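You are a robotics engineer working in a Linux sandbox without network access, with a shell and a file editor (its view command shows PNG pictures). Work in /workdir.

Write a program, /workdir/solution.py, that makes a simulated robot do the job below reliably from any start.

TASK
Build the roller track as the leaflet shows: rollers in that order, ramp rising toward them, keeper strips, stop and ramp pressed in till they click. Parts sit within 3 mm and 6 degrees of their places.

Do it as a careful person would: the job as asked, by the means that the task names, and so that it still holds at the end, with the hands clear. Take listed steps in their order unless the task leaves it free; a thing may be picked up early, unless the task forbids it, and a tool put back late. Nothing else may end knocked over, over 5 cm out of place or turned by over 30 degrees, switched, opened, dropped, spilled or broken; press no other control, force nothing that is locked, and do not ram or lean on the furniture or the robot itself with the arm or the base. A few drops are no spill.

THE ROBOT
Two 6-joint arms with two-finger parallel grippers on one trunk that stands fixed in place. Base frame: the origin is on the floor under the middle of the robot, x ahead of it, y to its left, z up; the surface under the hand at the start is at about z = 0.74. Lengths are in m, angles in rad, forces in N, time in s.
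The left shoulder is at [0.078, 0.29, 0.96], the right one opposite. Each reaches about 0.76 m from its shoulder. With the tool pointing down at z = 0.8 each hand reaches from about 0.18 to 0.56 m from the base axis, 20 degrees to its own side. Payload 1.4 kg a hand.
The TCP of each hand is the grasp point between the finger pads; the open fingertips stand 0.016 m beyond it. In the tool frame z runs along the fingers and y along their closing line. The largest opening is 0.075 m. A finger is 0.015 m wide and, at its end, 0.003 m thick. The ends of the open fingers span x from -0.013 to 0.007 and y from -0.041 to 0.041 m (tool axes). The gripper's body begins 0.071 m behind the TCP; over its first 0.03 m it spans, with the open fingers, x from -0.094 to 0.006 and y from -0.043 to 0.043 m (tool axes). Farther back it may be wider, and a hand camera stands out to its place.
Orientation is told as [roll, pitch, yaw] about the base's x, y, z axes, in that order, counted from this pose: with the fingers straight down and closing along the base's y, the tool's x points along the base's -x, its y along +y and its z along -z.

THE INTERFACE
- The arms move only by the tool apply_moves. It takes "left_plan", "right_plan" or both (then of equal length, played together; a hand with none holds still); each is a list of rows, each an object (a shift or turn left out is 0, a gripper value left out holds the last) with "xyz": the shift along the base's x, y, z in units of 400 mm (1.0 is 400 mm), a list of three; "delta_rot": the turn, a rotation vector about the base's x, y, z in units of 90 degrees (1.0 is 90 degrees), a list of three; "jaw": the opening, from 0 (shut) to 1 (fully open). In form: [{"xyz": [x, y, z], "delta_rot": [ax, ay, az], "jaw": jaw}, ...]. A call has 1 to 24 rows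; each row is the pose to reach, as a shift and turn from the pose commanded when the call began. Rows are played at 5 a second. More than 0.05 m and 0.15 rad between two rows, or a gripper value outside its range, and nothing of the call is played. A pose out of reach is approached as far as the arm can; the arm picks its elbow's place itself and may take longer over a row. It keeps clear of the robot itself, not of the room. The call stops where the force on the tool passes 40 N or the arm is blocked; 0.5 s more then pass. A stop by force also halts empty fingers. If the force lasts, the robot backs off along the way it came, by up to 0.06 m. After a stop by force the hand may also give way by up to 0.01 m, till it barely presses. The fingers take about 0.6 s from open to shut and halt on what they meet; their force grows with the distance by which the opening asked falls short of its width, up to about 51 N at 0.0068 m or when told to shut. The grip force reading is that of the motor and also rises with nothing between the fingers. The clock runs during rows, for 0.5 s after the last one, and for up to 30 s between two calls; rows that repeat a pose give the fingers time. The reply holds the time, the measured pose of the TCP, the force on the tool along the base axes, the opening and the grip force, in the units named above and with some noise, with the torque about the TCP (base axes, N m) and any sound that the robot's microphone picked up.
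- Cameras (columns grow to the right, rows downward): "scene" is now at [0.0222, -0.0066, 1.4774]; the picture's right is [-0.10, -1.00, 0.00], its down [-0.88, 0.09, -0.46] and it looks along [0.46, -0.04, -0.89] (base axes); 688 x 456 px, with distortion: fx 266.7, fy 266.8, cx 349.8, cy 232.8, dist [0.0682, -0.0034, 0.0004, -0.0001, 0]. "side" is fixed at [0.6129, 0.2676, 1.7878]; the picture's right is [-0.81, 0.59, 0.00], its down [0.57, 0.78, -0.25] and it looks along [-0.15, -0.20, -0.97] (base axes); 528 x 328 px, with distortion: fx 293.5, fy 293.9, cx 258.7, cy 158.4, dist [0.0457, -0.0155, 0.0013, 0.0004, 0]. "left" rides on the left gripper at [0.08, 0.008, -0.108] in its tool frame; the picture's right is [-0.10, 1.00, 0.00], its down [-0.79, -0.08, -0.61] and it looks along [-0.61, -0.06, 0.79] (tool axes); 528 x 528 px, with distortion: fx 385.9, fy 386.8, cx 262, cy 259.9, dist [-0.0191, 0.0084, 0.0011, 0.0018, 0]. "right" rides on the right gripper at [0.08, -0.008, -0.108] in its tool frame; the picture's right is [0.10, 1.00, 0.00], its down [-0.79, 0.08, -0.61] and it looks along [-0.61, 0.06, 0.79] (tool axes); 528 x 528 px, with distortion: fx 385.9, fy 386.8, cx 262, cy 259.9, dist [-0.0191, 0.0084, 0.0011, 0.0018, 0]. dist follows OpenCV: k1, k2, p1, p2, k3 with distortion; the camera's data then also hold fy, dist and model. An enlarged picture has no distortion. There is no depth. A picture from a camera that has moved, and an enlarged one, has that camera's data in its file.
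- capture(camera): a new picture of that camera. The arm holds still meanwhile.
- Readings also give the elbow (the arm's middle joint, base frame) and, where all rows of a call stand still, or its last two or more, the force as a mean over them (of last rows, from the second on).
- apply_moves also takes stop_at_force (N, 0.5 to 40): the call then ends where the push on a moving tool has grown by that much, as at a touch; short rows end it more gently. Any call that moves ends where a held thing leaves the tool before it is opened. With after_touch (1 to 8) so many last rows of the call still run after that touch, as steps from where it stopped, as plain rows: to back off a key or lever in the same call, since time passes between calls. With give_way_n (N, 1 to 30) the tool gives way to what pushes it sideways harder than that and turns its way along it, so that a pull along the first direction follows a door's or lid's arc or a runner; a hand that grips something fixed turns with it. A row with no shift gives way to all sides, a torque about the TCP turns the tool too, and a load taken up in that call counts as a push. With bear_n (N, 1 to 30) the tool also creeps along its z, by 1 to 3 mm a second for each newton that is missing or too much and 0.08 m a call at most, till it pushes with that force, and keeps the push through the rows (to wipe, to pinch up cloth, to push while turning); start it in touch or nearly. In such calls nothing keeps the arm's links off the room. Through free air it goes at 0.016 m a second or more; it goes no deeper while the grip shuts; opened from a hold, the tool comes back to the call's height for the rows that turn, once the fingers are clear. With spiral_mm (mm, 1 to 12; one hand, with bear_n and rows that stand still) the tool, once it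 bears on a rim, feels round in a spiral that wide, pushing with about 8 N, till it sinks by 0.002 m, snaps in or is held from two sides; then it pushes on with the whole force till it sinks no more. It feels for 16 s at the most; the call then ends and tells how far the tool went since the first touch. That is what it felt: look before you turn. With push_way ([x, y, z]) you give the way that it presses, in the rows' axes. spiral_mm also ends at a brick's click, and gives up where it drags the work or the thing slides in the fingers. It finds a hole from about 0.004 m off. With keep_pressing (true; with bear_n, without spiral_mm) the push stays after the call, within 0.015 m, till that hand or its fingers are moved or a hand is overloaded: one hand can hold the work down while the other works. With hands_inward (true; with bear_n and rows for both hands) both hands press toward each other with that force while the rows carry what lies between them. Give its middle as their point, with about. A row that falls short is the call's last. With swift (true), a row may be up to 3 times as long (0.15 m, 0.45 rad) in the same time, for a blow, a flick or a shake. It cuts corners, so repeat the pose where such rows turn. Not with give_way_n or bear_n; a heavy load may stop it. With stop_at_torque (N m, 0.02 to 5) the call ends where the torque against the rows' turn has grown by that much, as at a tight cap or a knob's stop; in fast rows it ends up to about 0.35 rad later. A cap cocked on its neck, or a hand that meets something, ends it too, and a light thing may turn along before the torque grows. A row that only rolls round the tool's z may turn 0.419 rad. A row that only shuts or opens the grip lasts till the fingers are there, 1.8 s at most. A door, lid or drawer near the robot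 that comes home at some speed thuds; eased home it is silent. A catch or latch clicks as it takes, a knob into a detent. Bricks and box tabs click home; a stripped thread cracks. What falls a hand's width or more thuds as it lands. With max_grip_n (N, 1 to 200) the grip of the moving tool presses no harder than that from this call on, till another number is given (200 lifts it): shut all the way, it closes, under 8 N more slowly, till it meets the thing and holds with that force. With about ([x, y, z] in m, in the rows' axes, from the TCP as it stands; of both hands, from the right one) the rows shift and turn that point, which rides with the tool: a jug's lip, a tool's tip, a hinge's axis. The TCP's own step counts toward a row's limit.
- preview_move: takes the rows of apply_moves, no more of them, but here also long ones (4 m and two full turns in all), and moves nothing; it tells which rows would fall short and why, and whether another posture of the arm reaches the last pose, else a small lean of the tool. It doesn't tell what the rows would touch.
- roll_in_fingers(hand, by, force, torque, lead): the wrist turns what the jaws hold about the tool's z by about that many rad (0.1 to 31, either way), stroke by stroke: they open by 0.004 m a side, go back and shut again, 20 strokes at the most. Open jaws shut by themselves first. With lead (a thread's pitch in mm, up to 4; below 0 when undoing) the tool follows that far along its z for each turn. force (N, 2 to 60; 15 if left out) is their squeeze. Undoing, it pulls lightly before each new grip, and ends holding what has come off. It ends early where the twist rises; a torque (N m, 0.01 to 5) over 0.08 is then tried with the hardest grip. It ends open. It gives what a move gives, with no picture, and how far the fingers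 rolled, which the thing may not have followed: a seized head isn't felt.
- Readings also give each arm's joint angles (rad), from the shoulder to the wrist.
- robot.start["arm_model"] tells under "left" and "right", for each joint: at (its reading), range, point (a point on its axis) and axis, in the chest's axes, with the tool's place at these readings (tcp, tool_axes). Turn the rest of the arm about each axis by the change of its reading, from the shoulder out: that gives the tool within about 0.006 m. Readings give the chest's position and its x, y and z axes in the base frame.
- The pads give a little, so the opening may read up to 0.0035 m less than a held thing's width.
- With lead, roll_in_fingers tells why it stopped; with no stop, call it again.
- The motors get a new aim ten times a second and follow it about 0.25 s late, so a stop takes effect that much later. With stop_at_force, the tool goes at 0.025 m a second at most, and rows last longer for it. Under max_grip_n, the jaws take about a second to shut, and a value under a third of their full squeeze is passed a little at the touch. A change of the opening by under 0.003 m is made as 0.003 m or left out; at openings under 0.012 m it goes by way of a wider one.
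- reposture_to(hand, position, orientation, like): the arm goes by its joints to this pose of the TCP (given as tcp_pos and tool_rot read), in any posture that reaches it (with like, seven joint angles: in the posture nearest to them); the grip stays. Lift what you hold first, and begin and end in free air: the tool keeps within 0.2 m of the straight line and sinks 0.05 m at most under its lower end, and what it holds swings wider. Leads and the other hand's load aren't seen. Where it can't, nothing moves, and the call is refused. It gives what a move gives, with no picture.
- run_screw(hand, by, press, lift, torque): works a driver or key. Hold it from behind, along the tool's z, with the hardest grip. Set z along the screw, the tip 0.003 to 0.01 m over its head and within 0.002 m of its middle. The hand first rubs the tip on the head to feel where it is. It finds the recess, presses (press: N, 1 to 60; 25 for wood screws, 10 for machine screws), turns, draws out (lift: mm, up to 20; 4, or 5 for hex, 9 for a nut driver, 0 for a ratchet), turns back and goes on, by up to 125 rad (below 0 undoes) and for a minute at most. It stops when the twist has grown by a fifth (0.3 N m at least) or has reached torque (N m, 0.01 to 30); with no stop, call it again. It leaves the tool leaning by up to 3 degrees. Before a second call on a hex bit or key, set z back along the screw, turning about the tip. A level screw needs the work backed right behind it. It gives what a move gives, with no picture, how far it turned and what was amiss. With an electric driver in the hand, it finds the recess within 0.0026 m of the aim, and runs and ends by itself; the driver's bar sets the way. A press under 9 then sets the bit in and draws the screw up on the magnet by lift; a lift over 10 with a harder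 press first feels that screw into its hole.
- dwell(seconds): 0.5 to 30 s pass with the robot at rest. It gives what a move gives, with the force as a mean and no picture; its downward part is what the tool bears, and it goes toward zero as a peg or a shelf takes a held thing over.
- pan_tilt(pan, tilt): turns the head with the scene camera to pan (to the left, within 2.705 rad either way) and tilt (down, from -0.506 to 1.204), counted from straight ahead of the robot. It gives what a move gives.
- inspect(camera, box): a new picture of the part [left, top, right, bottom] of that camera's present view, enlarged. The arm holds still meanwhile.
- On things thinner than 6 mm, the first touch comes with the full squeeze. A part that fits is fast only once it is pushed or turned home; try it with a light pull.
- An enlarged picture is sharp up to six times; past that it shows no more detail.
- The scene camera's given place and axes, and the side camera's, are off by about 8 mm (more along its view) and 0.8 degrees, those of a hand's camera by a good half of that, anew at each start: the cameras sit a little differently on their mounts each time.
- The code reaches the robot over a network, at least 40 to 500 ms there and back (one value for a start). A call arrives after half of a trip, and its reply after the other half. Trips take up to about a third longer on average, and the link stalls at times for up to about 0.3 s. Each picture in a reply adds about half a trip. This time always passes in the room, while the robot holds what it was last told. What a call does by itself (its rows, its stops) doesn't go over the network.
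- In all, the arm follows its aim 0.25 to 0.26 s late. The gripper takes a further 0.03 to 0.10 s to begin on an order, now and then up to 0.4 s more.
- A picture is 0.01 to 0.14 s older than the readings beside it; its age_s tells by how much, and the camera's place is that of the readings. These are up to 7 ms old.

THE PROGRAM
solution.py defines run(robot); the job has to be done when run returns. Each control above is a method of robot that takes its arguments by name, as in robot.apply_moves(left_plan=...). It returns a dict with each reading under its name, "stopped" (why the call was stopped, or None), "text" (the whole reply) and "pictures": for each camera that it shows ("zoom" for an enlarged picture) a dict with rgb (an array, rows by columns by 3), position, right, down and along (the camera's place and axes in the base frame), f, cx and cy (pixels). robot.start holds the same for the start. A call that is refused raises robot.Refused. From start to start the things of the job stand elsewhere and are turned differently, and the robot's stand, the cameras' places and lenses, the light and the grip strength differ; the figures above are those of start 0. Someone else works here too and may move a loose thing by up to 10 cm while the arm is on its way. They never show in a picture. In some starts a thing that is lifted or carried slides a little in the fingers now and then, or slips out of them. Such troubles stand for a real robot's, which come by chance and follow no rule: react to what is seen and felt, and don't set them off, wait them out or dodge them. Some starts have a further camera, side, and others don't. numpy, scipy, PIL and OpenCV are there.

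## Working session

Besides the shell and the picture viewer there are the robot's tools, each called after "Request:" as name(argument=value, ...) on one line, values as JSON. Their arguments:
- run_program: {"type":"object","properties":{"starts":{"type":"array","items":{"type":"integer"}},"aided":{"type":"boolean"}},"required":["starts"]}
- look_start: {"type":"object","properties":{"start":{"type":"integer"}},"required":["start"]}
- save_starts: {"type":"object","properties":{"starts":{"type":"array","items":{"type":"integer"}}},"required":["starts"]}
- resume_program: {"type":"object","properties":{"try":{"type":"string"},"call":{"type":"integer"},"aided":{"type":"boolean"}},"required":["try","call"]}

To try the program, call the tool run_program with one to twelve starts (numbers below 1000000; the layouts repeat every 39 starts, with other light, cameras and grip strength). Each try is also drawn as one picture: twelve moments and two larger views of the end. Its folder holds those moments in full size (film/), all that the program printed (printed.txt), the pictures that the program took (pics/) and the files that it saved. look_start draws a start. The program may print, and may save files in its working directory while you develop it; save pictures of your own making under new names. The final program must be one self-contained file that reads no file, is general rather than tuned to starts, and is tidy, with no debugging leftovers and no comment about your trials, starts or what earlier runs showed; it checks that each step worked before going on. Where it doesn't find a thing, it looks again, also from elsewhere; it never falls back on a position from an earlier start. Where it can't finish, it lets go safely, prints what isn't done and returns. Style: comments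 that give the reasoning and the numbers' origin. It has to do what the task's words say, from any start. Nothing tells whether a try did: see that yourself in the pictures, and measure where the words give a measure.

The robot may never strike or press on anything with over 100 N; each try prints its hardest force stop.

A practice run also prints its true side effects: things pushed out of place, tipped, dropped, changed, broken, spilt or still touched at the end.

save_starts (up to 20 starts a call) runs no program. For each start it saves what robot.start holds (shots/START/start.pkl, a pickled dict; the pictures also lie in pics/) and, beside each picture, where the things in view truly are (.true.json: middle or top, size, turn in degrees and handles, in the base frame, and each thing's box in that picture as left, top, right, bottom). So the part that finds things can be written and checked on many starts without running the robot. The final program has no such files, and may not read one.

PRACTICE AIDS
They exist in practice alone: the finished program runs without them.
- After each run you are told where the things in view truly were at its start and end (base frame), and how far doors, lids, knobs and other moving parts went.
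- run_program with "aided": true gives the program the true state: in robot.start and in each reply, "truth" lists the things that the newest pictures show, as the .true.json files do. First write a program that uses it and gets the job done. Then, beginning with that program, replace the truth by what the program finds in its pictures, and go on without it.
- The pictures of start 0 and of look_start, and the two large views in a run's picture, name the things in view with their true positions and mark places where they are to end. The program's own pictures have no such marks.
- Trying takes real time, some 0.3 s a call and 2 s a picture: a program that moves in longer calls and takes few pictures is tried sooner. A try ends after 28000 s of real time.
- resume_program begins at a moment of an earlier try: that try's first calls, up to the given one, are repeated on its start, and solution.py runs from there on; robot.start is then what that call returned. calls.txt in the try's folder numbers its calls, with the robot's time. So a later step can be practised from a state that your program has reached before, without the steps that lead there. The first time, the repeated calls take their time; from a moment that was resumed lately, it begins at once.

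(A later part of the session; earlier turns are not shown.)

```bash
cd /workdir; cat src/62_grasps.py src/65_plan.py
```

```text
# ---------------------------------------------------------------- ways to hold a part

X, Y = np.eye(3)[:2]
LOOSE = 20.0  # the added cost of a hold in which a part tends to twist; it only serves to shift that part


def tool_on(point, closing, approach, tilt=0, depth=0):
    """A tool pose whose fingers lie over a point and end `depth` beyond it (mm), tilted about the closing line."""
    approach = rot(closing * tilt * DEG) @ approach
    return pose(np.c_[np.cross(closing, approach), closing, approach], (point + depth * approach) * MM - TIP * approach)


def grasp(held, width, cost, at=None, span=None):
    """held: the tool's pose in the part's frame, with the part flat to the pads and `width` mm wide.
    A grasp from askew begins `at` another pose, where the part spans more. cost: how poor a hold it is."""
    return held, width * MM, cost, held if at is None else at, (span or width) * MM


def fits_hand(kind, held, width):
    """Whether the part keeps off the palm, and touches the fingers only where they are to take it."""
    P = apply(inv(held), kind.skin[::4])
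    beside = np.c_[P[:, 0], np.abs(P[:, 1]) - width / 2, P[:, 2]]
    return PALM.gap(P[::2]).min() > 0.006 and ONE_FINGER.gap(beside[beside[:, 1] > MM]).min(initial=1.0) > 0


class Grasps:
    """A table of grasps, each also with the hand turned half round, and on each of the part's twins."""

    def __init__(self, kind, rows):
        table = [(twin @ held @ flip, width, cost, twin @ at @ flip, span)
                 for held, width, cost, at, span in rows for flip in EITHER_WAY
                 if fits_hand(kind, held @ flip, width) for twin in kind.twins]
        keys = np.round([np.r_[row[3][:3].ravel(), row[1]] for row in table], 5) + 0.0
        table = [table[i] for i in np.unique(keys, axis=0, return_index=True)[1]]
        self.held, self.width, self.cost, self.at, self.span = [np.array(column) for column in zip(*table)]
        self.square = np.abs(self.at - self.held).max((1, 2)) < 0.03
        if kind is CARTON_STOP:  # the camera can't tell how it has swung if it sees it from straight above or below
            self.cost += 3 * (np.abs(unit((self.held @ MOUNTS["left"])[:, :3, 3] - kind.middle)[:, 2]) > 0.93)


def roller_grasps():
    """By its end faces, above the hubs. That centres it in the one direction in which it fits tightly."""
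    for above, cost in ((9.5, 0), (11.5, 0.6)):
        yield grasp(tool_on(above * UP, Y, -UP), 40, cost)


def fallen_roller_grasps():
    """Across the drum. One that stands on end is taken aslant, so that the hand can lay it flat."""
    for tilt in range(-60, 61, 20):
        for along in (0, 10, -10):
            yield grasp(tool_on(along * Y, X, -UP, tilt, 3), 36.2, abs(along) / 10)


def standing_strip_grasps():
    """Across the head, at the places that come to lie between two rollers."""
    for x in (0, 52, -52):
        for tilt in range(-30, 31, 10):
            for depth, lean in ((8.5, 0), (6, 0), (6, 10), (6, 20)):
                point, R = np.array([x, 0, 38 - depth]), rot_x(lean * DEG)
                cost = (tilt / 30) ** 2 + abs(x) / 100 + (8.5 - depth) / 3 + lean / 4
                yield grasp(tool_on(point, Y, -UP, tilt), 13.2, cost, tool_on(point, R @ Y, R @ -UP, tilt), 13.2 + lean / 8)


def lying_strip_grasps():
    """From the head's top to the web's edge, or to the step under the head.

    Many strips lie beyond the reach of an upright hand. Fingertips that end at different heights
    lean the hand; and a tilted hand that comes from askew turns the strip toward the robot.
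    """
    ways = [(0, web, head, (web + 2) / 2 * (web > -2) + (head + 1) / 4 * (head > -1))
            for web, head in ((-3, -3), (-1.5, -1.5), (-1.2, -5), (0.3, -5), (-1.2, 1.5), (0.3, 0.3))]
    ways += [(30, 3, 3 - 8 * np.tan(lean * DEG), 4 + lean / 10 + LOOSE * (lean > 25)) for lean in (15, 25, 33, 40)]
    for x in range(-80, 81, 20):
        for tilt in (0, -15, 15, -30, 30, 45, -45):
            for z, low, top, cost in ways:
                # A tilted fingertip ends in a corner, 6 mm from its middle.
                tip = np.array([x, (low + top) / 2 + 6 * np.sin(abs(tilt) * DEG), (38 + z) / 2])
                closing = unit([0, top - low, 38 - z])
                axes = np.array([closing, np.cross(closing, -X)])
                for askew in (0, 15, 28)[:3 if abs(tilt) >= 30 and top > 0 and z == 0 else 1]:
                    R = rot_y(-askew * np.sign(tilt) * DEG)
                    more = (tilt / 30) ** 2 + (x / 70) ** 2 + askew / 3 + LOOSE * (askew > 0)
                    yield grasp(tool_on(tip, *axes, tilt), 38 - z, cost + more, tool_on(tip, *axes @ R.T, tilt),
                                (38 - z) / np.cos(askew * DEG) + 24 * np.tan(askew * DEG))


def stop_grasps():
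    for tilt in range(0, 181, 15):
        for z in (50, 60):
            yield grasp(tool_on(z * UP, Y, -UP, tilt, 7), 50, 0.3 + (z - 50) / 30)
        if tilt >= 90:
            yield grasp(tool_on(12 * UP, Y, -UP, tilt, 7), 43.2, 0.8)
    for tilt in range(0, 91, 15):
        yield grasp(tool_on(56 * UP, X, -UP, tilt, 7), 20.8, 0)


def ramp_grasps():
    for tilt in range(-180, 180, 15):
        for point, cost in (((0, 0, 18), 0), ((-3, 0, 29), 0.4), ((0, 0, 10), 0.4)):
            yield grasp(tool_on(np.array(point), Y, -UP, tilt, 6), 43.2, cost)
        for z, cost in ((18, 0), (26, 0.4)):
            yield grasp(tool_on(z * UP, X, -UP, tilt, 5), 29.2, cost)
    # By as much as stands out of its pocket, in case it has to come out again.
    yield grasp(tool_on(30 * UP, X, -UP, 0, 5), 29.2, 3)
    yield grasp(tool_on(np.array([-6, 0, 36]), Y, -UP, 0, 4), 43.2, 4)


GRASPS = {kind.shape: Grasps(kind, rows) for kind, rows in (
    (ROLLERS["white"], roller_grasps()), (KEEPER, [*standing_strip_grasps(), *lying_strip_grasps()]),
    (CARTON_STOP, stop_grasps()), (ENTRY_RAMP, ramp_grasps()))}
ACROSS_DRUM = Grasps(ROLLERS["white"], fallen_roller_grasps())


class Fitting:
    """How a part goes into its seat, by heights over that seat (mm). rim: where it can first catch;
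    drop: where it is let go; deep: from here on it finds its way alone; top: where it is pressed."""

    def __init__(self, rim, drop, deep, top=0.0):
        self.rim, self.drop, self.deep, self.top = np.array([rim, drop, deep, top]) * MM


FITS = {ROLLER: Fitting(14, 0, 2.5), STRIP: Fitting(29, 5, 9, 39), STOP: Fitting(29, 4, 12, 71), RAMP: Fitting(29, 10, 14, 40.5)}


# ---------------------------------------------------------------- planning

NEVER = 1000.0
TIP_COSTS = np.array([NEVER, 8, 3, 1.2, 0.5, 0.1, 0])  # by the number of MARGINS kept
BODY_COSTS = np.array([NEVER, NEVER, 8, 4, 1.5, 0.4, 0])
SPARE = 0.008  # the fingers open this much wider than the part
STAND_OFF = 0.09  # from this far back a hand comes to take a part from the other
HAND_HULL = make_gripper(FULL_GAP).hull


def carried(T, P):
    """The points P (n, 3), or a set for each pose, moved by each of the poses T."""
    return P @ T[:, :3, :3].transpose(0, 2, 1) + T[:, None, :3, 3]


def reach_costs(arm, T, gap):
    leeway = arm.leeway(T, np.minimum(gap, FULL_GAP))
    slant = np.arccos(np.clip(-T[..., 2, 2], -1, 1))
    costs = np.where(leeway > 0.06, 3 * np.clip(1 - leeway / 0.3, 0, 1) ** 2 + slant ** 2, NEVER)
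    for bad in arm.shunned:
        costs += 3 * (np.linalg.norm((T - bad) * [0.08, 0.08, 0.08, 1], axis=(-2, -1)) < 0.03)
    return costs


def over_mat(T, width):
    """Which of the tool poses keep the hand off the mat."""
    fingers = ONE_FINGER.hull + np.multiply.outer(width / 2, Y)[:, None]
    P = np.concatenate([fingers, fingers * [1, -1, 1], np.broadcast_to(PALM.hull, (len(T),) + PALM.hull.shape)], 1)
    return (carried(T, P)[..., 2] + np.where(P[..., 2] > -0.012, 1.5, -5) * MM).min(1) > TABLE


def hand_costs(arm, terrain, T, width, spare=SPARE):
    """What it costs the arm to stand at the poses T and to open and shut there."""
    costs = reach_costs(arm, T, width + spare) + NEVER * ~over_mat(T, width + spare)
    tip = np.tile(FINGER_POINTS[:, 2] > -0.012, 2)
    for step in ("body", "open", "shut"):
        i = np.flatnonzero(costs < NEVER)
        room = terrain.room(carried(T[i], BODY_POINTS if step == "body" else finger_points(width[i] + spare * (step == "open"))))
        cost = BODY_COSTS[room] if step == "body" else np.where(tip, TIP_COSTS[room], BODY_COSTS[room]) / 2
        costs[i] += cost.max(1, initial=0) + NEVER * (cost >= NEVER / 2).any(1)
    return costs


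FIELD_LOW, FIELD_STEP = np.array([-0.125, -0.09, -0.23]), 0.003


@cache
def hand_field(gap_mm):
    """Distances from a hand, in a grid round it."""
    free = np.ones((88, 61, 93), bool)
    free[tuple(np.round((make_gripper(gap_mm * MM).skin(0.003) - FIELD_LOW) / FIELD_STEP).astype(int).T)] = False
    return (distance_transform_edt(free) * FIELD_STEP).astype(np.float32)


@cache
def taking_hands(shape):
    """The grasps by which a part can be taken from the other hand, and for each the points of the
    taking hand and of its way in."""
    g = GRASPS[shape]
    takers = np.flatnonzero(g.square & (g.width < 0.02 if shape is STRIP else True))
    P = np.concatenate([finger_points(g.width[takers] + k * SPARE)[:, k::9] for k in (0, 2)], 1)
    P = np.concatenate([P, P[:, P[0, :, 2] > 0] - 0.03 * UP, np.broadcast_to(BODY_POINTS[::4], (len(P),) + BODY_POINTS[::4].shape)], 1)
    return takers, carried(g.at[takers], P).astype(np.float32)


@cache
def meeting_costs(shape, held, width):
    """What each of those grasps costs while the first hand holds the part. held: that tool pose, flattened."""
    field, back = hand_field(round((width + SPARE) / MM)), inv(np.reshape(held, (4, 4)))
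    takers, points = taking_hands(shape)
    at = points @ (back[:3, :3].T / FIELD_STEP).astype(np.float32)
    at = (at + ((back[:3, 3] - FIELD_LOW) / FIELD_STEP + 0.5).astype(np.float32)).astype(np.int32)
    room = field.ravel()[np.ravel_multi_index(np.moveaxis(at, -1, 0), field.shape, mode="clip")].min(1)
    # The robot refuses to move once the middle of one camera is within about 45 mm of the other hand.
    T = back @ GRASPS[shape].at[takers]
    cameras = T[:, :3, :3] @ CAMERA + T[:, :3, 3], np.einsum("ni,nij->nj", CAMERA - T[:, :3, 3], T[:, :3, :3])
    room = np.minimum(room, np.minimum(*map(PALM.gap, cameras)) - 0.048)
    return np.where(room > 0.008, 2 * np.clip(1 - room / 0.025, 0, 1), NEVER)


def meeting_places(kind):
    """Poses in which one hand can offer a part to the other, well above the bench."""
    tips = [(pitch, roll) for pitch in (0, -22, 22) for roll in (-45, 45, -20, 20, -70, 70)] + [(0, 0)]
    for x, yaws in ((0.32, (0, 25, -25, 70, -70)), (0.39, (0, 45, -45, 90))):
        for yaw in yaws:
            for pitch, roll in tips:
                for spin in range(0, 360, 180 if kind is KEEPER else 90):
                    R = rot_z(yaw * DEG) @ rot_y(pitch * DEG) @ rot_x(roll * DEG) @ rot_z(spin * DEG)
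                    yield pose(R, [x, 0, TABLE + 0.12 + 0.07 * abs(np.sin(pitch * DEG))] - R @ kind.middle)


def fingertips_on(arm, spot, leans=(0, 20, 30, 40, 48, -20, -35, -48)):
    """Tool poses that put the lowest corner of the shut fingertips on the spot, or their flat ends if upright."""
    away, tips = heading(spot - arm.shoulder[:3, 3]), ONE_FINGER.hull[ONE_FINGER.hull[:, 2] > 0]
    tips = np.vstack([tips, tips * [1, -1, 1]])
    turns = [rot_z(away + side * DEG) @ rot_y(-lean * DEG) @ rot_z(spin * DEG) @ DOWN
             for lean in leans for side in (0, 25, -25, 60, -60)[:5 if lean else 1] for spin in range(0, 360, 30)]
    return np.array([pose(R, spot - R @ tips[tips @ R[2] < (tips @ R[2]).min() + 0.5 * MM].mean(0)) for R in turns])


def trailed(kind, T, spot, pull):
    """The poses through which a part at T goes when pulled at a spot. A strip's far end follows like a trailer."""
    poses = []
    tail = apply(T, [-0.095 * np.sign((spot - T[:3, 3]) @ T[:3, 0]), 0, 0.013])
    for step in np.linspace(0, 1, 7)[1:]:
        there = spot + step * pull
        turn = wrap(heading(tail - there) - heading(tail - spot)) if kind is KEEPER else 0.0
        poses.append(shift(*there) @ pose(rot_z(turn)) @ shift(*-spot) @ T)
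    return np.array(poses)


class Dragging:
    """Plans how to pull a part, with the shut fingertips pressed on it, to where a hand can take it."""

    PULLS = [length * rot_z(a)[0] for length in (0.025, 0.045, 0.07, 0.1) for a in np.arange(16) * np.pi / 8]

    def __init__(self, bench, part, seat):
        self.bench, self.part, self.seat, self.grasps = bench, part, seat, GRASPS[part.shape]
        self.rest, g = bench.terrain(part), self.grasps
        # The grasps that keep clear of the mat do so wherever the part is pulled.
        usable = np.flatnonzero(over_mat(part.T @ g.at, g.span + SPARE))
        self.usable = usable[np.argsort(g.cost[usable])][::1 + len(usable) // 400]
        self.good = self.usable[g.cost[self.usable] < g.cost[self.usable].min(initial=NEVER) + 4]
        held_fast = part.lies_at(bench.channel.T @ seat) or part.kind.round and any(map(part.lies_at, cradles(bench.fixtures)))
        self.cost, self.way = (NEVER, None) if held_fast or not len(usable) else self.best()

    def spots(self, T):
        """Where the part can be pressed on: a strip near its ends, the others in the middle."""
        kind, top = self.part.kind, raise_to(np.zeros(GRID, np.float32), self.part.shape, T)
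        spots = apply(T, [(-0.085, 0, 0.013), (0.085, 0, 0.013)] if kind is KEEPER else [kind.middle])
        return np.c_[spots[:, :2], top[cell(spots)]]

    def pulls(self, T, spot):
        """The pulls that run into nothing, each with the pose after it. The part may come off what it lies on."""
        skin = self.part.kind.skin[::4]
        rubbing, on_mat = (self.rest.room(apply(T, skin)) < 3).sum(), self.bench.mat[cell(apply(T, skin))].mean()
        for pull in self.PULLS:
            poses = trailed(self.part.kind, T, spot, pull)
            P = carried(poses, skin)
            if (self.rest.room(P) < 3).sum(1).max() <= rubbing and self.bench.mat[cell(P[-1])].mean() >= min(on_mat, 0.9):
                yield pull, poses[-1]

    def lack(self, T):
        """How far the good grasps are from being within reach; it shows the way when one pull isn't enough."""
        return min(np.maximum(0.25 - arm.leeway(T @ self.grasps.at[self.good], self.grasps.span[self.good]), 0).min() for arm in self.bench.arms)

    def taking_cost(self, T):
        g, i = self.grasps, self.usable
        return min((g.cost[i] + hand_costs(arm, self.rest, T @ g.at[i], g.span[i])).min() for arm in self.bench.arms)

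    def hands(self, spot):
        """For each arm that can put its fingertips on the spot: its best tool poses, and their costs."""
        for arm in self.bench.arms:
            tools = fingertips_on(arm, spot)
            costs = self.hand_costs(arm, tools)
            best = np.argsort(costs)[:min(24, (costs < NEVER).sum())]
            if len(best):
                yield arm, tools[best], costs[best]

    def hand_costs(self, arm, tools):
        return hand_costs(arm, self.rest, shift(0, 0, 0.004) @ tools, np.zeros(len(tools)), 0)

    def ways(self, T):
        """All that a hand can do with the part at T: its cost, and arm, tool pose, pull and the part's pose after it."""
        for spot in self.spots(T):
            hands = list(self.hands(spot))
            for pull, end in self.pulls(T, spot) if hands else ():
                costs = [(own + self.hand_costs(arm, shift(*pull) @ tools), arm, tools) for arm, tools, own in hands]
                cost, arm, tools = min(costs, key=lambda c: c[0].min())
                # Going back to where it has lain before leads nowhere.
                again = any(far < 0.015 and turn < 5 * DEG for far, turn in (apart(end, was) for was in self.part.trail))
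                if cost.min() < NEVER:
                    yield 2 + 0.4 * cost.min() + 10 * norm(pull) + 20 * again, (arm, tools[cost.argmin()], pull, end)

    def best(self):
        """The cost of the pulls, four at most, that end with the part easiest to take; and the first of them."""
        starts, best = [(0.0, self.part.T, None)], (NEVER, None)
        for depth in range(4):
            ends = [(spent + cost, way[3], first or way) for spent, T, first in starts for cost, way in self.ways(T)]
            ends.sort(key=lambda end: end[0] + 30 * self.lack(end[1]))
            for spent, T, first in ends[:20] + ends[20::1 + len(ends) // 25]:
                best = min(best, (spent + self.taking_cost(T), first), key=lambda b: b[0])
            note(" drag depth", depth, len(ends), "%.1f" % best[0])
            if best[0] < 14 + 8 * depth:
                break
            starts = []
            for end in ends:
                if len(starts) < 5 and all(np.dot(apart(end[1], other[1]), (1, 0.1)) > 0.04 + 0.02 * depth for other in starts):
                    starts.append(end)
        return best


def goal_costs(arm, terrain, T, width):
    """From an upright hand the camera sees best whether a part lies over its place."""
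    return hand_costs(arm, terrain, T, width, SPARE / 2) + 8 * (1 + T[:, 2, 2])


def rough_costs(bench, kind, parts, seats):
    """What it costs to bring each of the parts to each of the seats, with no other part in the way."""
    g, terrain = GRASPS[kind.shape], bench.terrain(*bench.parts)
    goals = [bench.channel.T @ moved(seat, FITS[kind.shape].drop * UP) for seat in seats]
    takes = np.array([[hand_costs(arm, terrain, p.T @ g.at, g.span) + g.cost + 1 for arm in bench.arms] for p in parts])
    puts = np.array([[np.min([goal_costs(arm, terrain, T @ twin @ g.held, g.width) for twin in kind.twins], axis=0)
                      for arm in bench.arms] for T in goals])
    straight = (takes[:, None] + puts).min((2, 3))
    passed = (takes.min(2)[:, None] + puts.min(2)[:, ::-1]).min(2) + (NEVER if kind.round else 8)
    there = [[p.lies_at(bench.channel.T @ seat) for seat in seats] for p in parts]
    return np.where(there, 0.0, np.minimum(np.minimum(straight, passed), 30.0))


class Plan:
    """The cheapest ways to get a part to one of its goals: straight, by setting it down and taking
    it anew, or from hand to hand. A stop on the way is (what, the part's pose there, cost)."""

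    def __init__(self, bench, part, seat):
        self.bench, self.arms, self.part, self.seat = bench, bench.arms, part, seat
        self.grasps, self.terrain = GRASPS[part.shape], bench.terrain(part)
        goal = bench.channel.T @ moved(seat, FITS[part.shape].drop * UP)
        self.stops = [("goal", goal @ twin, 0.0) for twin in part.kind.twins]
        self.takers = self.onward = None

    def widen(self):
        """Takes in the stops on the way, for up to two changes of grip."""
        g, kind = self.grasps, self.part.kind
        self.stops += [("rest", T, 5.0) for T in self.bench.resting_places(self.part, self.terrain)]
        if not kind.round:
            self.stops += [("air", T, 5.0) for T in meeting_places(kind)]
        self.takers = i = taking_hands(self.part.shape)[0]
        # For each arm, stop and taking grasp: the cost from there on.
        self.onward = np.full((2, len(self.stops), len(i)), NEVER)
        there = [self.stop_costs(k, g.held[i], g.width[i]) for k in (0, 1)]
        for _ in range(2):
            self.onward = np.array([c + g.cost[i] + self.to_go(k, g.held[i], g.width[i], c).min(0) for k, c in enumerate(there)])

    def stop_costs(self, k, held, widths):
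        """What it costs arm k to stand at each stop, with each of these grasps."""
        arm, rows = self.arms[k], []
        for what, T, cost in self.stops:
            tools = T @ held
            if what == "air":
                wrist = carried(tools, -WRIST_TO_TCP[None])[:, 0] - apply(T, self.part.kind.middle)
                low = carried(tools, HAND_HULL)[..., 2].min(1) < TABLE + 0.07
                costs = reach_costs(arm, tools, widths + 3 * SPARE) + NEVER * (low | (wrist[:, 1] * SIDE[arm.hand] < 0.02))
                i = np.flatnonzero(costs < NEVER)
                costs[i] += NEVER * (arm.leeway(tools[i] @ shift(0, 0, -STAND_OFF), widths[i] + 3 * SPARE) < 0)
                rows.append(cost / 2 + costs)
            elif what == "rest":
                rows.append(cost / 2 + hand_costs(arm, self.terrain, tools, widths, SPARE / 2))
            else:
                rows.append(goal_costs(arm, self.terrain, tools, widths))
        return np.array(rows)

    def to_go(self, k, held, widths, there=None):
        """For each stop and each of these grasps of arm k, the cost of all that remains if that stop is next."""
        total = self.stop_costs(k, held, widths) if there is None else there.copy()
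        if self.stops[-1][0] == "air":
            meet = np.array([meeting_costs(self.part.shape, tuple(T.ravel()), w) for T, w in zip(held, widths)])
        for s, (what, _, _) in enumerate(self.stops):
            if what == "rest":
                total[s] += self.onward[:, s].min()
            elif what == "air":
                good = self.onward[1 - k, s] < NEVER
                total[s] += (meet[:, good] + self.onward[1 - k, s, good]).min(1, initial=NEVER)
        return total

    def first_step(self):
        """From where the part lies: the cost of the whole way, the arm that takes it, and the grasp."""
        g, best = self.grasps, (NEVER, None, None)
        for k, arm in enumerate(self.arms):
            costs = hand_costs(arm, self.terrain, self.part.T @ g.at, g.span) + g.cost + NEVER * (g.cost >= LOOSE)
            i = np.argsort(costs)[:min((costs < NEVER).sum(), 250)]
            if len(i):
                costs = costs[i] + self.to_go(k, g.held[i], g.width[i]).min(0)
                best = min(best, (costs.min(), arm, i[costs.argmin()]), key=lambda b: b[0])
        if best[0] > 6 and self.onward is None:  # a stop on the way costs that much at least
            self.widen()
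            return self.first_step()
        return best

    def next_stop(self, arm):
        """For the part as the arm now holds it: what comes next (None: nothing will do), the part's pose
        there, and the other hand's grasp."""
        # Fingers that hold a roller too deep land on the walls, and it drops the last bit.
        k, held = self.arms.index(arm), inv(arm.grip) @ shift(0, 0, -0.003 * self.part.kind.round)
        total = self.to_go(k, held[None], np.array([arm.width]))[:, 0]
        if total.min() > 8 and self.onward is None:
            self.widen()
            return self.next_stop(arm)
        what, T, _ = self.stops[total.argmin()]
        note("next", what, "cost %.1f" % total.min(), np.round(T[:3, 3], 3))
        if total.min() >= NEVER or what != "air":
            return what if total.min() < NEVER else None, T, None
        costs = meeting_costs(self.part.shape, tuple(held.ravel()), arm.width) + self.onward[1 - k, total.argmin()]
        return what, T, self.takers[costs.argmin()]


class Detour(Plan):
    """For a part that lies so that no grasp leads on to its seat: any grasp will do to get it to the free mat."""

    def first_step(self):
        g = self.grasps = ACROSS_DRUM if self.part.kind.round else self.grasps
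        costs = np.array([hand_costs(arm, self.terrain, self.part.T @ g.at, g.span) + g.cost for arm in self.arms])
        k, i = np.unravel_index(costs.argmin(), costs.shape)
        return costs[k, i], self.arms[k] if costs[k, i] < NEVER else None, i

    def next_stop(self, arm):
        return None, None, None
```

```bash
cd /workdir; cat src/70_bench.py src/75_sight.py
```

```text
# ---------------------------------------------------------------- the bench as the robot knows it

# In the order of the search: strips may lie on other things, and the dark ramp is what is left over.
PARTS = sorted((kind for kind, _ in PLACES), key=lambda kind: kind is not KEEPER)


def tool_turn(yaw, out=0.0, lean=0.0):
    """Tool orientation by its yaw, its tilt away from the camera's side and its lean, in degrees."""
    return rot_z(yaw * DEG) @ rot_y(-out * DEG) @ rot_x(lean * DEG) @ DOWN


def without_fingers(pic, tool):
    """Blanks the wedge of a hand's picture that the shut fingers hide, and the gripper's body below it."""
    wedge = np.round(pic.pixels(apply(tool, np.array([(10, 0, 35), (10, 32, -50), (10, -32, -50)]) * MM))).astype(np.int32)
    pic.rgb = cv2.fillConvexPoly(pic.rgb.copy(), wedge, (0, 0, 0))
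    pic.rgb[wedge[1:, 1].min():] = 0
    return pic


class Bench:
    def __init__(self, robot):
        self.link = Link(robot)
        self.arms = [Arm(self.link, hand) for hand in HANDS]
        self.tall = np.zeros(GRID, np.float32)
        self.fixtures, self.parts = [], []
        self.eye = self.area = self.mat = None  # the scene camera's pose; the free mat in its view and on the grid

    @property
    def things(self):
        """All that lies on the bench."""
        return self.fixtures + [p for p in self.parts if all(p is not arm.held for arm in self.arms)]

    @property
    def channel(self):
        return self.fixtures[0]

    @property
    def seated(self):
        return [p for p in self.parts if p.seat is not None]

    @property
    def assembly(self):
        """The channel's shape with the parts that sit in it; they hide most of its own edges."""
        return compound([Thing(TRACK, np.eye(4))] + [Thing(p.kind, p.seat) for p in self.seated])

    def sitting(self, seat):
        return next((p for p in self.seated if apart(p.seat, seat)[0] < 0.01), None)

    def astray(self, part):
        """Whether a part has fallen on the channel."""
        P = np.abs(apply(inv(self.channel.T) @ part.T, part.kind.skin))
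        cradled = part.kind.round and any(map(part.lies_at, cradles([self.channel])))
        return part.seat is None and not cradled and ((P[:, 0] < 0.24) & (P[:, 1] < 0.022)).any()

    def missing(self, parts):
        kinds = list(PARTS)
        for part in parts:
            kinds.remove(part.kind)
        return kinds

    def move_channel(self, T):
        self.channel.T = T
        for part in self.seated:
            part.T = T @ part.seat

    def other(self, arm):
        return self.arms[1 - self.arms.index(arm)]

    def terrain(self, *without):
        return Terrain(self.tall, [t for t in self.things if t not in without])

    def terrain_with(self, arm):
        """The terrain for the other hand, when this one holds a part in the middle."""
        hand = Thing(TRACK, arm.T)
        hand.shape = make_gripper(arm.gap)
        return Terrain(self.tall, self.things + [hand, arm.held])

    def resting_places(self, part, terrain):
        """Where a part can be set down on its way: a roller in a free notch, others on free mat."""
        others = [t for t in self.things if t is not part]
        if part.kind.round:
            return [T @ twin for T in cradles([self.channel]) for twin in SPINS
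                    if all(norm(t.middle - T[:3, 3]) > 0.03 for t in others if t.kind.round)]
        if part.kind is KEEPER:
            return []
        free = (terrain.maps[..., 0] < TABLE) & self.mat
        room = cv2.distanceTransform(free.astype(np.uint8), cv2.DIST_L2, 3)
        rows, cols = np.indices(GRID)
        places = []
        for x, y in ((0.33, 0.45), (0.33, 0.2), (0.3, 0), (0.33, -0.2), (0.33, -0.45)):
            r, c = cell(np.array([x, y]))
            merit = np.minimum(room, 70) - 0.25 * np.hypot(rows - r, cols - c)
            r, c = np.unravel_index(merit.argmax(), GRID)
            if room[r, c] > 40:
                places += [pose(rot_z(yaw), [VIEW_X[1] - r * MM, VIEW_Y[1] - c * MM, TABLE]) @ rest
                           for yaw in np.arange(0, 360, 45) * DEG for rest in part.kind.rests[:2]]
        return places

    def park(self, arm):
        """Out of the scene camera's view and of the other arm's way."""
        side = SIDE[arm.hand]
        goal = pose(tool_turn(45 * side), [0.2, 0.52 * side, 1.0])
        if apart(arm.T, goal)[0] > 0.03:
            arm.travel(goal, self.terrain(), 0.03)
        if arm.adrift and not arm.held:
            with suppress(Trouble):  # the next approach finds the aim too, only less well
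                arm.regain_aim()

    def overview(self):
        """The bench from above: the scene camera's whole view, and seven enlarged parts of it."""
        for arm in self.arms:
            self.park(arm)
        whole = self.link.picture("scene")
        pictures = [whole]
        half = 0.31 * whole.f[0] * np.array([1, whole.size[1] / whole.size[0]])
        for x, y in [(0.29, y) for y in (0.47, 0.16, -0.16, -0.47)] + [(0.63, y) for y in (0.38, 0, -0.38)]:
            u = np.clip(whole.pixels(np.array([x, y, TABLE])), half + 1, whole.size - half - 1)
            pictures.append(self.link.enlarged("scene", np.r_[u - half, u + half]))
        return top_view(pictures)

    def survey(self):
        """The first look. The head stays as it is afterward, so that all overviews agree."""
        for tilt in (1.0, 0.88, 1.12):
            self.link.call("pan_tilt", pan=0.0, tilt=tilt)
            view = self.overview()
            self.area, cards = bench_area(view)
            self.fixtures = find_fixtures(view, self.area)
            note("survey", np.round([t.score for t in self.fixtures], 2))
            if len(self.fixtures) == 5:
                break
        if not self.fixtures or self.channel.kind is not TRACK:
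            raise Trouble("the channel isn't to be seen")
        self.eye, self.mat = view.at, on_grid(view, self.area) > 0
        self.parts = find_parts(view, self.area, PARTS, self.fixtures)
        note(" parts", [(p.kind.name[:3], round(float(p.score), 2)) for p in self.parts])
        keep("view", view, items=[(t.kind.name, t.T) for t in self.things])
        self.tall = tall_things(view, self.area, cards, self.things)

    def has_left(self, part, view):
        """Whether a seated part is seen to be gone. It may be hidden, and under a strip a roller can't get out."""
        if any(p.fast and (p is part or p.kind is KEEPER and abs(p.seat[0, 3] - part.seat[0, 3]) < 0.1) for p in self.seated):
            return False
        hiders = hiders_in(view, [p for p in self.parts if p in self.things and p.seat is None], 15 * MM)
        return painted(view, part.kind, inv(view.at) @ part.T, hiders)[1] > 0.6 and find_as_before(view, part, self.things) < 0.15

    def review(self, search=True):
        """Finds channel and parts anew, and checks the seated ones. Tells whether the channel had moved."""
        view = self.overview()
        view.at = self.eye
        cards = bench_area(view)[1]
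        T = find_channel_again(view, self.area, self.assembly, self.channel.T, self.fixtures[1:])
        if T is None:
            raise Trouble("the channel isn't to be seen")
        shifted = apart(T, self.channel.T)[0] > 0.003 or apart(T, self.channel.T)[1] > 0.8 * DEG
        if shifted:
            self.move_channel(T)
        sure = self.seated + [arm.held for arm in self.arms if arm.held]
        loose = [p for p in self.parts if p not in sure]
        self.parts = sure + find_parts(view, self.area, self.missing(sure), self.fixtures + self.seated, loose)
        gone = [part for part in self.seated if self.has_left(part, view)]
        self.parts = [part for part in self.parts if part not in gone]
        self.parts += find_parts(view, self.area, [part.kind for part in gone], self.things)
        note(" review", [(p.kind.name[:3] + "*" * (p.seat is not None) + "+" * (p not in loose + sure), round(float(p.score), 2)) for p in self.parts])
        keep("view", view, items=[(t.kind.name, t.T) for t in self.things])
        self.tall = tall_things(view, self.area, cards, self.things)
        if search and self.missing(self.parts):
            self.search()
            self.tall = tall_things(view, self.area, cards, self.things)
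        return shifted

    def search(self):
        """Looks for the missing parts from near by, with the hands' cameras."""
        for arm in self.arms:
            for (x, out), y in product(((0.24, 0), (0.4, 12), (0.58, 24)), (0.45, 0.15)):
                T = view_pose(arm, tool_turn(0, out), np.array([x, y * SIDE[arm.hand], TABLE]), 0.36, (262, 110))
                if arm.held or not self.missing(self.parts) or arm.leeway(T) < 0.08:
                    continue
                arm.travel(T, self.terrain(), 0.03, jaw=0.0)
                view = top_view([without_fingers(arm.look(), arm.T)])
                area = self.area & cv2.erode(view.rgb.any(2).astype(np.uint8), disc(9))
                found = find_parts(view, area, self.missing(self.parts), self.things)
                note(" search", arm.hand, x, y, [(p.kind.name[:3], round(float(p.score), 2)) for p in found])
                keep("search", view, items=[(t.kind.name, t.T) for t in found])
                self.parts += [p for p in found if p.score > 0.35]
            self.park(arm)

    def sight_poses(self, arm, terrain):
        """Views of the fixtures, with the wrist in all the ways that the work will need. Where one is out of
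        reach, the nearest other point of a fixture takes its place."""
        side, hand = SIDE[arm.hand], hand_points(FULL_GAP)[::3]
        ends = [apply(self.channel.T, [x, 0, 0.02]) for x in (-0.15, 0.15)]
        end, middle = max(ends, key=lambda p: p[1] * side), self.channel.middle
        rack, holder = [max((t.middle for t in self.fixtures if t.kind is kind), key=lambda p: p[1] * side, default=end)
                        for kind in (ROLLER_RACK, STRIP_HOLDER)]
        points = [apply(t.T, t.kind.middle + k * t.shape.hull.max(0) * X) for t in self.fixtures for k in (0, -0.4, 0.4, -0.8, 0.8)]
        for wanted, yaw, out, lean, distance in (
                (end, -20, 0, 0, 0.36), (end, 0, 20, 0, 0.27), (end, 40, 0, -15, 0.28), (rack, 80, 0, 0, 0.27),
                (rack, 0, -10, 15, 0.28), (end, -50, -15, 0, 0.29), (end, -90, 0, 0, 0.25), (holder, -90, 0, 25, 0.26),
                (middle, -80, 25, 10, 0.26), (middle, -40, 10, -20, 0.27), (middle, -10, 30, 0, 0.25),
                (end, 0, -10, 0, 0.25)):
            for point in [wanted] + sorted(points, key=lambda p: norm(p - wanted)):
                T = view_pose(arm, tool_turn(yaw * side, out, lean * side), point, distance)
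                T = moved(T, UP * max(0.0, terrain.shortfall(apply(T, hand)) + 0.055))
                if arm.leeway(T) > 0.1:
                    yield T
                    break

    def calibrate(self):
        """Tells whether both hands saw enough."""
        calibration = Calibration(self.arms, self.fixtures)
        terrain, seen = self.terrain(), []
        for arm in self.arms:
            for gap in (0.02, FULL_GAP):
                arm.fingers(gap)
                calibration.see_fingers(arm)
            seen.append(0)
            for T in self.sight_poses(arm, terrain):
                with suppress(Trouble):  # one view less does no harm
                    arm.travel(T, terrain, 0.055)
                    arm.settle(T, tries=1)
                    seen[-1] += calibration.see_fixtures(arm, self.parts) > 0
            self.park(arm)
        return min(seen) >= 6


# ---------------------------------------------------------------- close looks with a hand's camera

HEAD = 0.035 * UP  # a strip rolls round this point of its head between the fingertips


def other_stances(part, within):
    """The other ways to lie that would cover the same patch of mat, to within that much."""
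    kind, T = part.kind, part.T
    level = T[:3, np.argmin(np.abs(T[2, :3]))]
    frame = pose(rot_z(heading(level)), part.middle)
    P = apply(inv(frame) @ T, part.shape.hull)
    found = [T]
    for rest in kind.rests:
        for quarter in range(4):
            R = pose(rot_z(quarter * np.pi / 2)) @ rest
            S = frame @ shift(*(P.min(0) + P.max(0))[:2] / 2, P[:, 2].min()) @ R
            alike = np.abs(np.ptp(apply(R, part.shape.hull), axis=0) - np.ptp(P, axis=0))[:2].max() < within
            if alike and all(apart(S, other @ twin)[1] > 30 * DEG for other in found for twin in kind.twins):
                found.append(S)
    return [] if kind.round else found[1:]


class Sight:
    """A picture of a hand's camera, and what can be measured in it."""

    def __init__(self, bench, arm):
        self.bench, self.arm, self.pic = bench, arm, arm.look()
        self.tool = arm.T
        other = bench.other(arm)
        self.hands = [own_hand(arm), (make_gripper(other.gap), inv(self.pic.at) @ other.T, 3 * MM)]

    def hiders(self, *without):
        things = self.bench.things + [self.arm.held] * (self.arm.held is not None)
        return self.hands + hiders_in(self.pic, [t for t in things if t not in without])

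    def spill(self, part, T):
        """The share of the part's colour round it that it leaves unexplained; that shows up a fit on the wrong edges."""
        paint = part.kind.paints[0]
        if paint in ("white", "black"):  # too much else has these
            return 0.0
        own, others = np.zeros((2, *self.pic.rgb.shape[:2]), np.uint8)
        for t in self.bench.things:
            if t is not part and paint in t.kind.paints:
                silhouette(self.pic, t.shape, t.T, others)
        far = cv2.distanceTransform(1 - silhouette(self.pic, part.shape, T, own), cv2.DIST_L2, 3)
        far = far[self.pic.paint(paint) & (cv2.dilate(others, disc(13)) == 0) & (far < 25)]
        return (far > 3.5).sum() / max(len(far), 1)  # px; blur spreads colour that far

    def fit(self, part, T, spread):
        """The part's pose near T, and how well that explains the picture."""
        pic, hiders, best = self.pic, self.hiders(part), (T, -1.0)
        for xi in search(pic, part.shape, inv(pic.at) @ T, spread, hiders, 4):
            fit = refine(pic, part.shape, inv(pic.at) @ T, spread, xi, hiders)
            # From near by the edges tell more than the colour, which the hand's shadow changes.
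            score = fit.share * (0.3 + 0.7 * painted(pic, part.kind, fit.T, hiders)[0]) - 0.002 * fit.strain
            score = score * min(1.0, fit.seen / 150) - self.spill(part, pic.at @ fit.T)
            best = max(best, (pic.at @ fit.T, score), key=lambda f: f[1])
        return best

    def near(self, part, T, shifts, turns):
        """A fit whose leeway is given in mm and degrees; for a strip along it, across it and upward."""
        axes = rot_z(heading(T[:3, 0])) if part.kind is KEEPER else np.eye(3)
        return self.fit(part, T, play(part.kind, T, np.multiply(shifts, MM), np.multiply(turns, DEG), axes))

    def loose(self, part):
        """Sets a lying part's pose right; tells whether it was found."""
        # Each fit with the lead that it needs over the plainest one.
        fits = [(self.near(part, T, (3, 3, 0.9), (1.5, 1.5, 3)), 0.04 * (T is not part.T))
                for T in [part.T] + other_stances(part, 0.013)]
        if part.kind is KEEPER:  # slid along its length, it matches all but its ends
            fits.append((self.near(part, part.T, (25, 2, 0.9), (1.5, 0.7, 1.5)), 0.04))
        cradled = part.kind.round and any(map(part.lies_at, cradles(self.bench.fixtures)))
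        if max(score for (_, score), _ in fits) < (0.45 if cradled else 0.7):  # a cradle shades and hides a roller
            fits.append((self.near(part, part.T, (7, 7, 6), (8, 8, 8)), 0.1))
        if part.kind.round and not cradled:
            others = [t for t in self.bench.things if t is not part]
            fits += [(self.near(part, grounded(part.kind, pose(R, part.middle), self.bench.eye[:3, 3], others)[0], (4, 4, 3), 9), 0.1)
                     for R in TUMBLES if max(score for (_, score), _ in fits) < 0.7]
        (T, score), _ = max(fits, key=lambda f: f[0][1] - f[1])
        if part.kind is KEEPER and abs(T[2, 2]) < 0.5:  # its roll shows poorly, so the plain one is preferred
            roll = np.arcsin(KEEPER.rests[1][2, 2]) - np.arcsin(T[2, 2])
            flat = T @ pose(None, part.kind.middle) @ pose(rot_x(-roll * np.sign(T[2, 1]))) @ pose(None, -part.kind.middle)
            fits.append((self.near(part, flat, (3, 3, 0.9), (0.3, 0.7, 1.5)), -0.08))
            (T, score), _ = max(fits, key=lambda f: f[0][1] - f[1])
        note(" loose", part.kind.name, np.round([f[0][1] for f in fits[:5]], 2), "%.2f" % score, mmdeg(T @ inv(part.T) @ pose(None, part.middle))[3:], np.round((apply(T, part.kind.middle) - part.middle) * 1e3, 1), "up %.1f" % (np.arcsin(T[2, 2]) / DEG))
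        keep("loose", self.pic, self.arm, items=[(part.kind.name, T)])
        if score > 0.4:
            part.T = upright(T) if part.kind.round else T
        return score > 0.4

    def sits(self, part, seat):
        """Whether a part lies in its seat, the right way round; it may still stand a little proud."""
        there = Thing(part.kind, self.bench.channel.T @ (shift(*seat[:3, 3]) if part.kind.round else seat))
        fits = [self.near(part, T, (1.2, 1.2, 1), (1, 1, 0.7)) for T in [there.T] + other_stances(there, 0.003)]
        note(" sits", part.kind.name, np.round([f[1] for f in fits], 2), mmdeg(inv(there.T) @ fits[0][0]))
        keep("sits", self.pic, self.arm, items=[(part.kind.name, fits[0][0])])
        return there.lies_at(fits[0][0]) and fits[0][1] > max(0.45, max(score for _, score in fits) - 0.06)

    def offered(self, part):
        """The same for a part in the other hand. Its distance is better known from the arms than from the picture."""
        T, score = self.fit(part, part.T, play(part.kind, part.T, [0.002, 0.002, 0.0005], 1.5 * DEG, self.tool[:3, :3]))
        note(" offered %.2f" % score, mmdeg(pose(self.tool[:3, :3].T) @ shift(*-part.middle) @ T @ inv(part.T) @ pose(self.tool[:3, :3], part.middle)))
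        keep("offered", self.pic, self.arm, items=[(part.kind.name, T)])
        if score > 0.3:
            part.T = T
        return score > 0.3

    def in_fingers(self, grip, shifts, turns, roll):
        """A fit of the held part whose leeway is given in mm and degrees, in the tool's axes."""
        part, T, pivot = self.arm.held, self.tool @ grip, apply(self.tool, [0, 0, 0.01])
        spread = play(part.kind, T, np.multiply(shifts, MM), np.multiply(turns, DEG), self.tool[:3, :3], pivot)
        return self.fit(part, T, np.c_[spread, play(part.kind, T, 0, roll * DEG, T[:3, :3], pivot)[:, 3]])

    def held(self):
        """Measures how the part sits in the fingers. It can slide and swing between the pads; only a strip
        can also roll out of their plane."""
        arm, part, pad = self.arm, self.arm.held, shift(0, 0, 0.01)
        slid = arm.grip @ inv(arm.meant)
        last = pose(rot_y(log_rot(slid[:3, :3])[1]), slid[:3, 3] * [1, 0, 1]) @ arm.meant
        tight, slipped = ((1.2, 0.15, 1), (0.2, 0.8, 0.2)), ((8, 0.2, 4), (0.3, 10, 0.3))
        # Each guess with its leeway, and the lead that it needs over the plainest one. A small part shows
        # its swing poorly, so the grip that was meant stands unless the picture is clearly against it.
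        guesses, roll, poor = [(arm.meant, tight, 0), (last, tight, 0.05), (last, slipped, 0.13)], 0, 0.45
        if part.kind is KEEPER:
            grips, roll, poor = [last], 4 * (abs(last[1, 1]) < 0.7), 0.65  # it rolls if held by its edges
            if not roll and arm.gap > arm.width - 0.0005:  # flat, the pads would give 1 mm
                grips, roll = [last @ pose(rot_x(a * DEG), HEAD) @ shift(*-HEAD) for a in (-10, 10)], 3
            guesses = [(grip, *rest) for rest in ((((1.5, 0.15, 1), (0.2, 2, 0.2)), 0), (slipped, 0.04)) for grip in grips]
        fits = [(self.in_fingers(grip, *leeway, roll), lead) for grip, leeway, lead in guesses]
        if max(score for (_, score), _ in fits) < poor:
            fits.append((self.in_fingers(arm.grip, (4, 2, 4), (10, 8, 8), roll), guesses[-1][2] + 0.04))
        (T, score), _ = max(fits, key=lambda f: f[0][1] - f[1])
        T = T if score > 0.33 else None
        note(" held", "%.2f" % score, "gap %.1f" % (arm.gap * 1e3), T is not None and mmdeg(inv(pad) @ inv(self.tool) @ T @ inv(arm.grip) @ pad))
        keep("held", self.pic, self.arm, items=[(part.kind.name, T if T is not None else self.tool @ arm.grip)])
        if T is not None:
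            arm.grip = inv(self.tool) @ T
        part.T = self.tool @ arm.grip
        return T is not None

    def channel(self, seat):
        """Where a seat in the channel lies as this arm sees it, or None; the channel's pose follows."""
        channel = self.bench.channel
        T, shape, hiders = channel.T, self.bench.assembly, self.hiders(channel, *self.bench.seated)
        fits = []
        # Its long edges fit even when it has been pushed along them, so a wider search gets its say too.
        for shifts, yaw, lead in (((2, 2, 1), 0.5, 0.0), ((13, 4, 1), 1.2, 0.06)):
            spread = play(TRACK, T, np.multiply(shifts, MM), np.array([0.3, 0.3, yaw]) * DEG, T[:3, :3], (T @ seat)[:3, 3])
            fit = fit_shape(self.pic, shape, inv(self.pic.at) @ T, spread, hiders)
            fits.append((self.pic.at @ fit.T, fit.share - 0.002 * fit.strain - lead))
        T, score = max(fits, key=lambda f: f[1])
        note(" channel", "%.2f" % score, mmdeg(inv(channel.T @ shift(*seat[:3, 3])) @ T @ shift(*seat[:3, 3])))
        LOG[-1].setdefault("items", []).append(("channel", T))
        # The notches are all alike, so only a small shift can be told from here.
        if score < 0.44 or apart(T @ seat, channel.T @ seat)[0] > 0.012:
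            return None
        R, p = rot_z(heading(T[:3, 0])), (T @ seat)[:3, 3]
        self.bench.move_channel(pose(R, [*(p - R @ seat[:3, 3])[:2], TABLE]))
        return T @ seat
```

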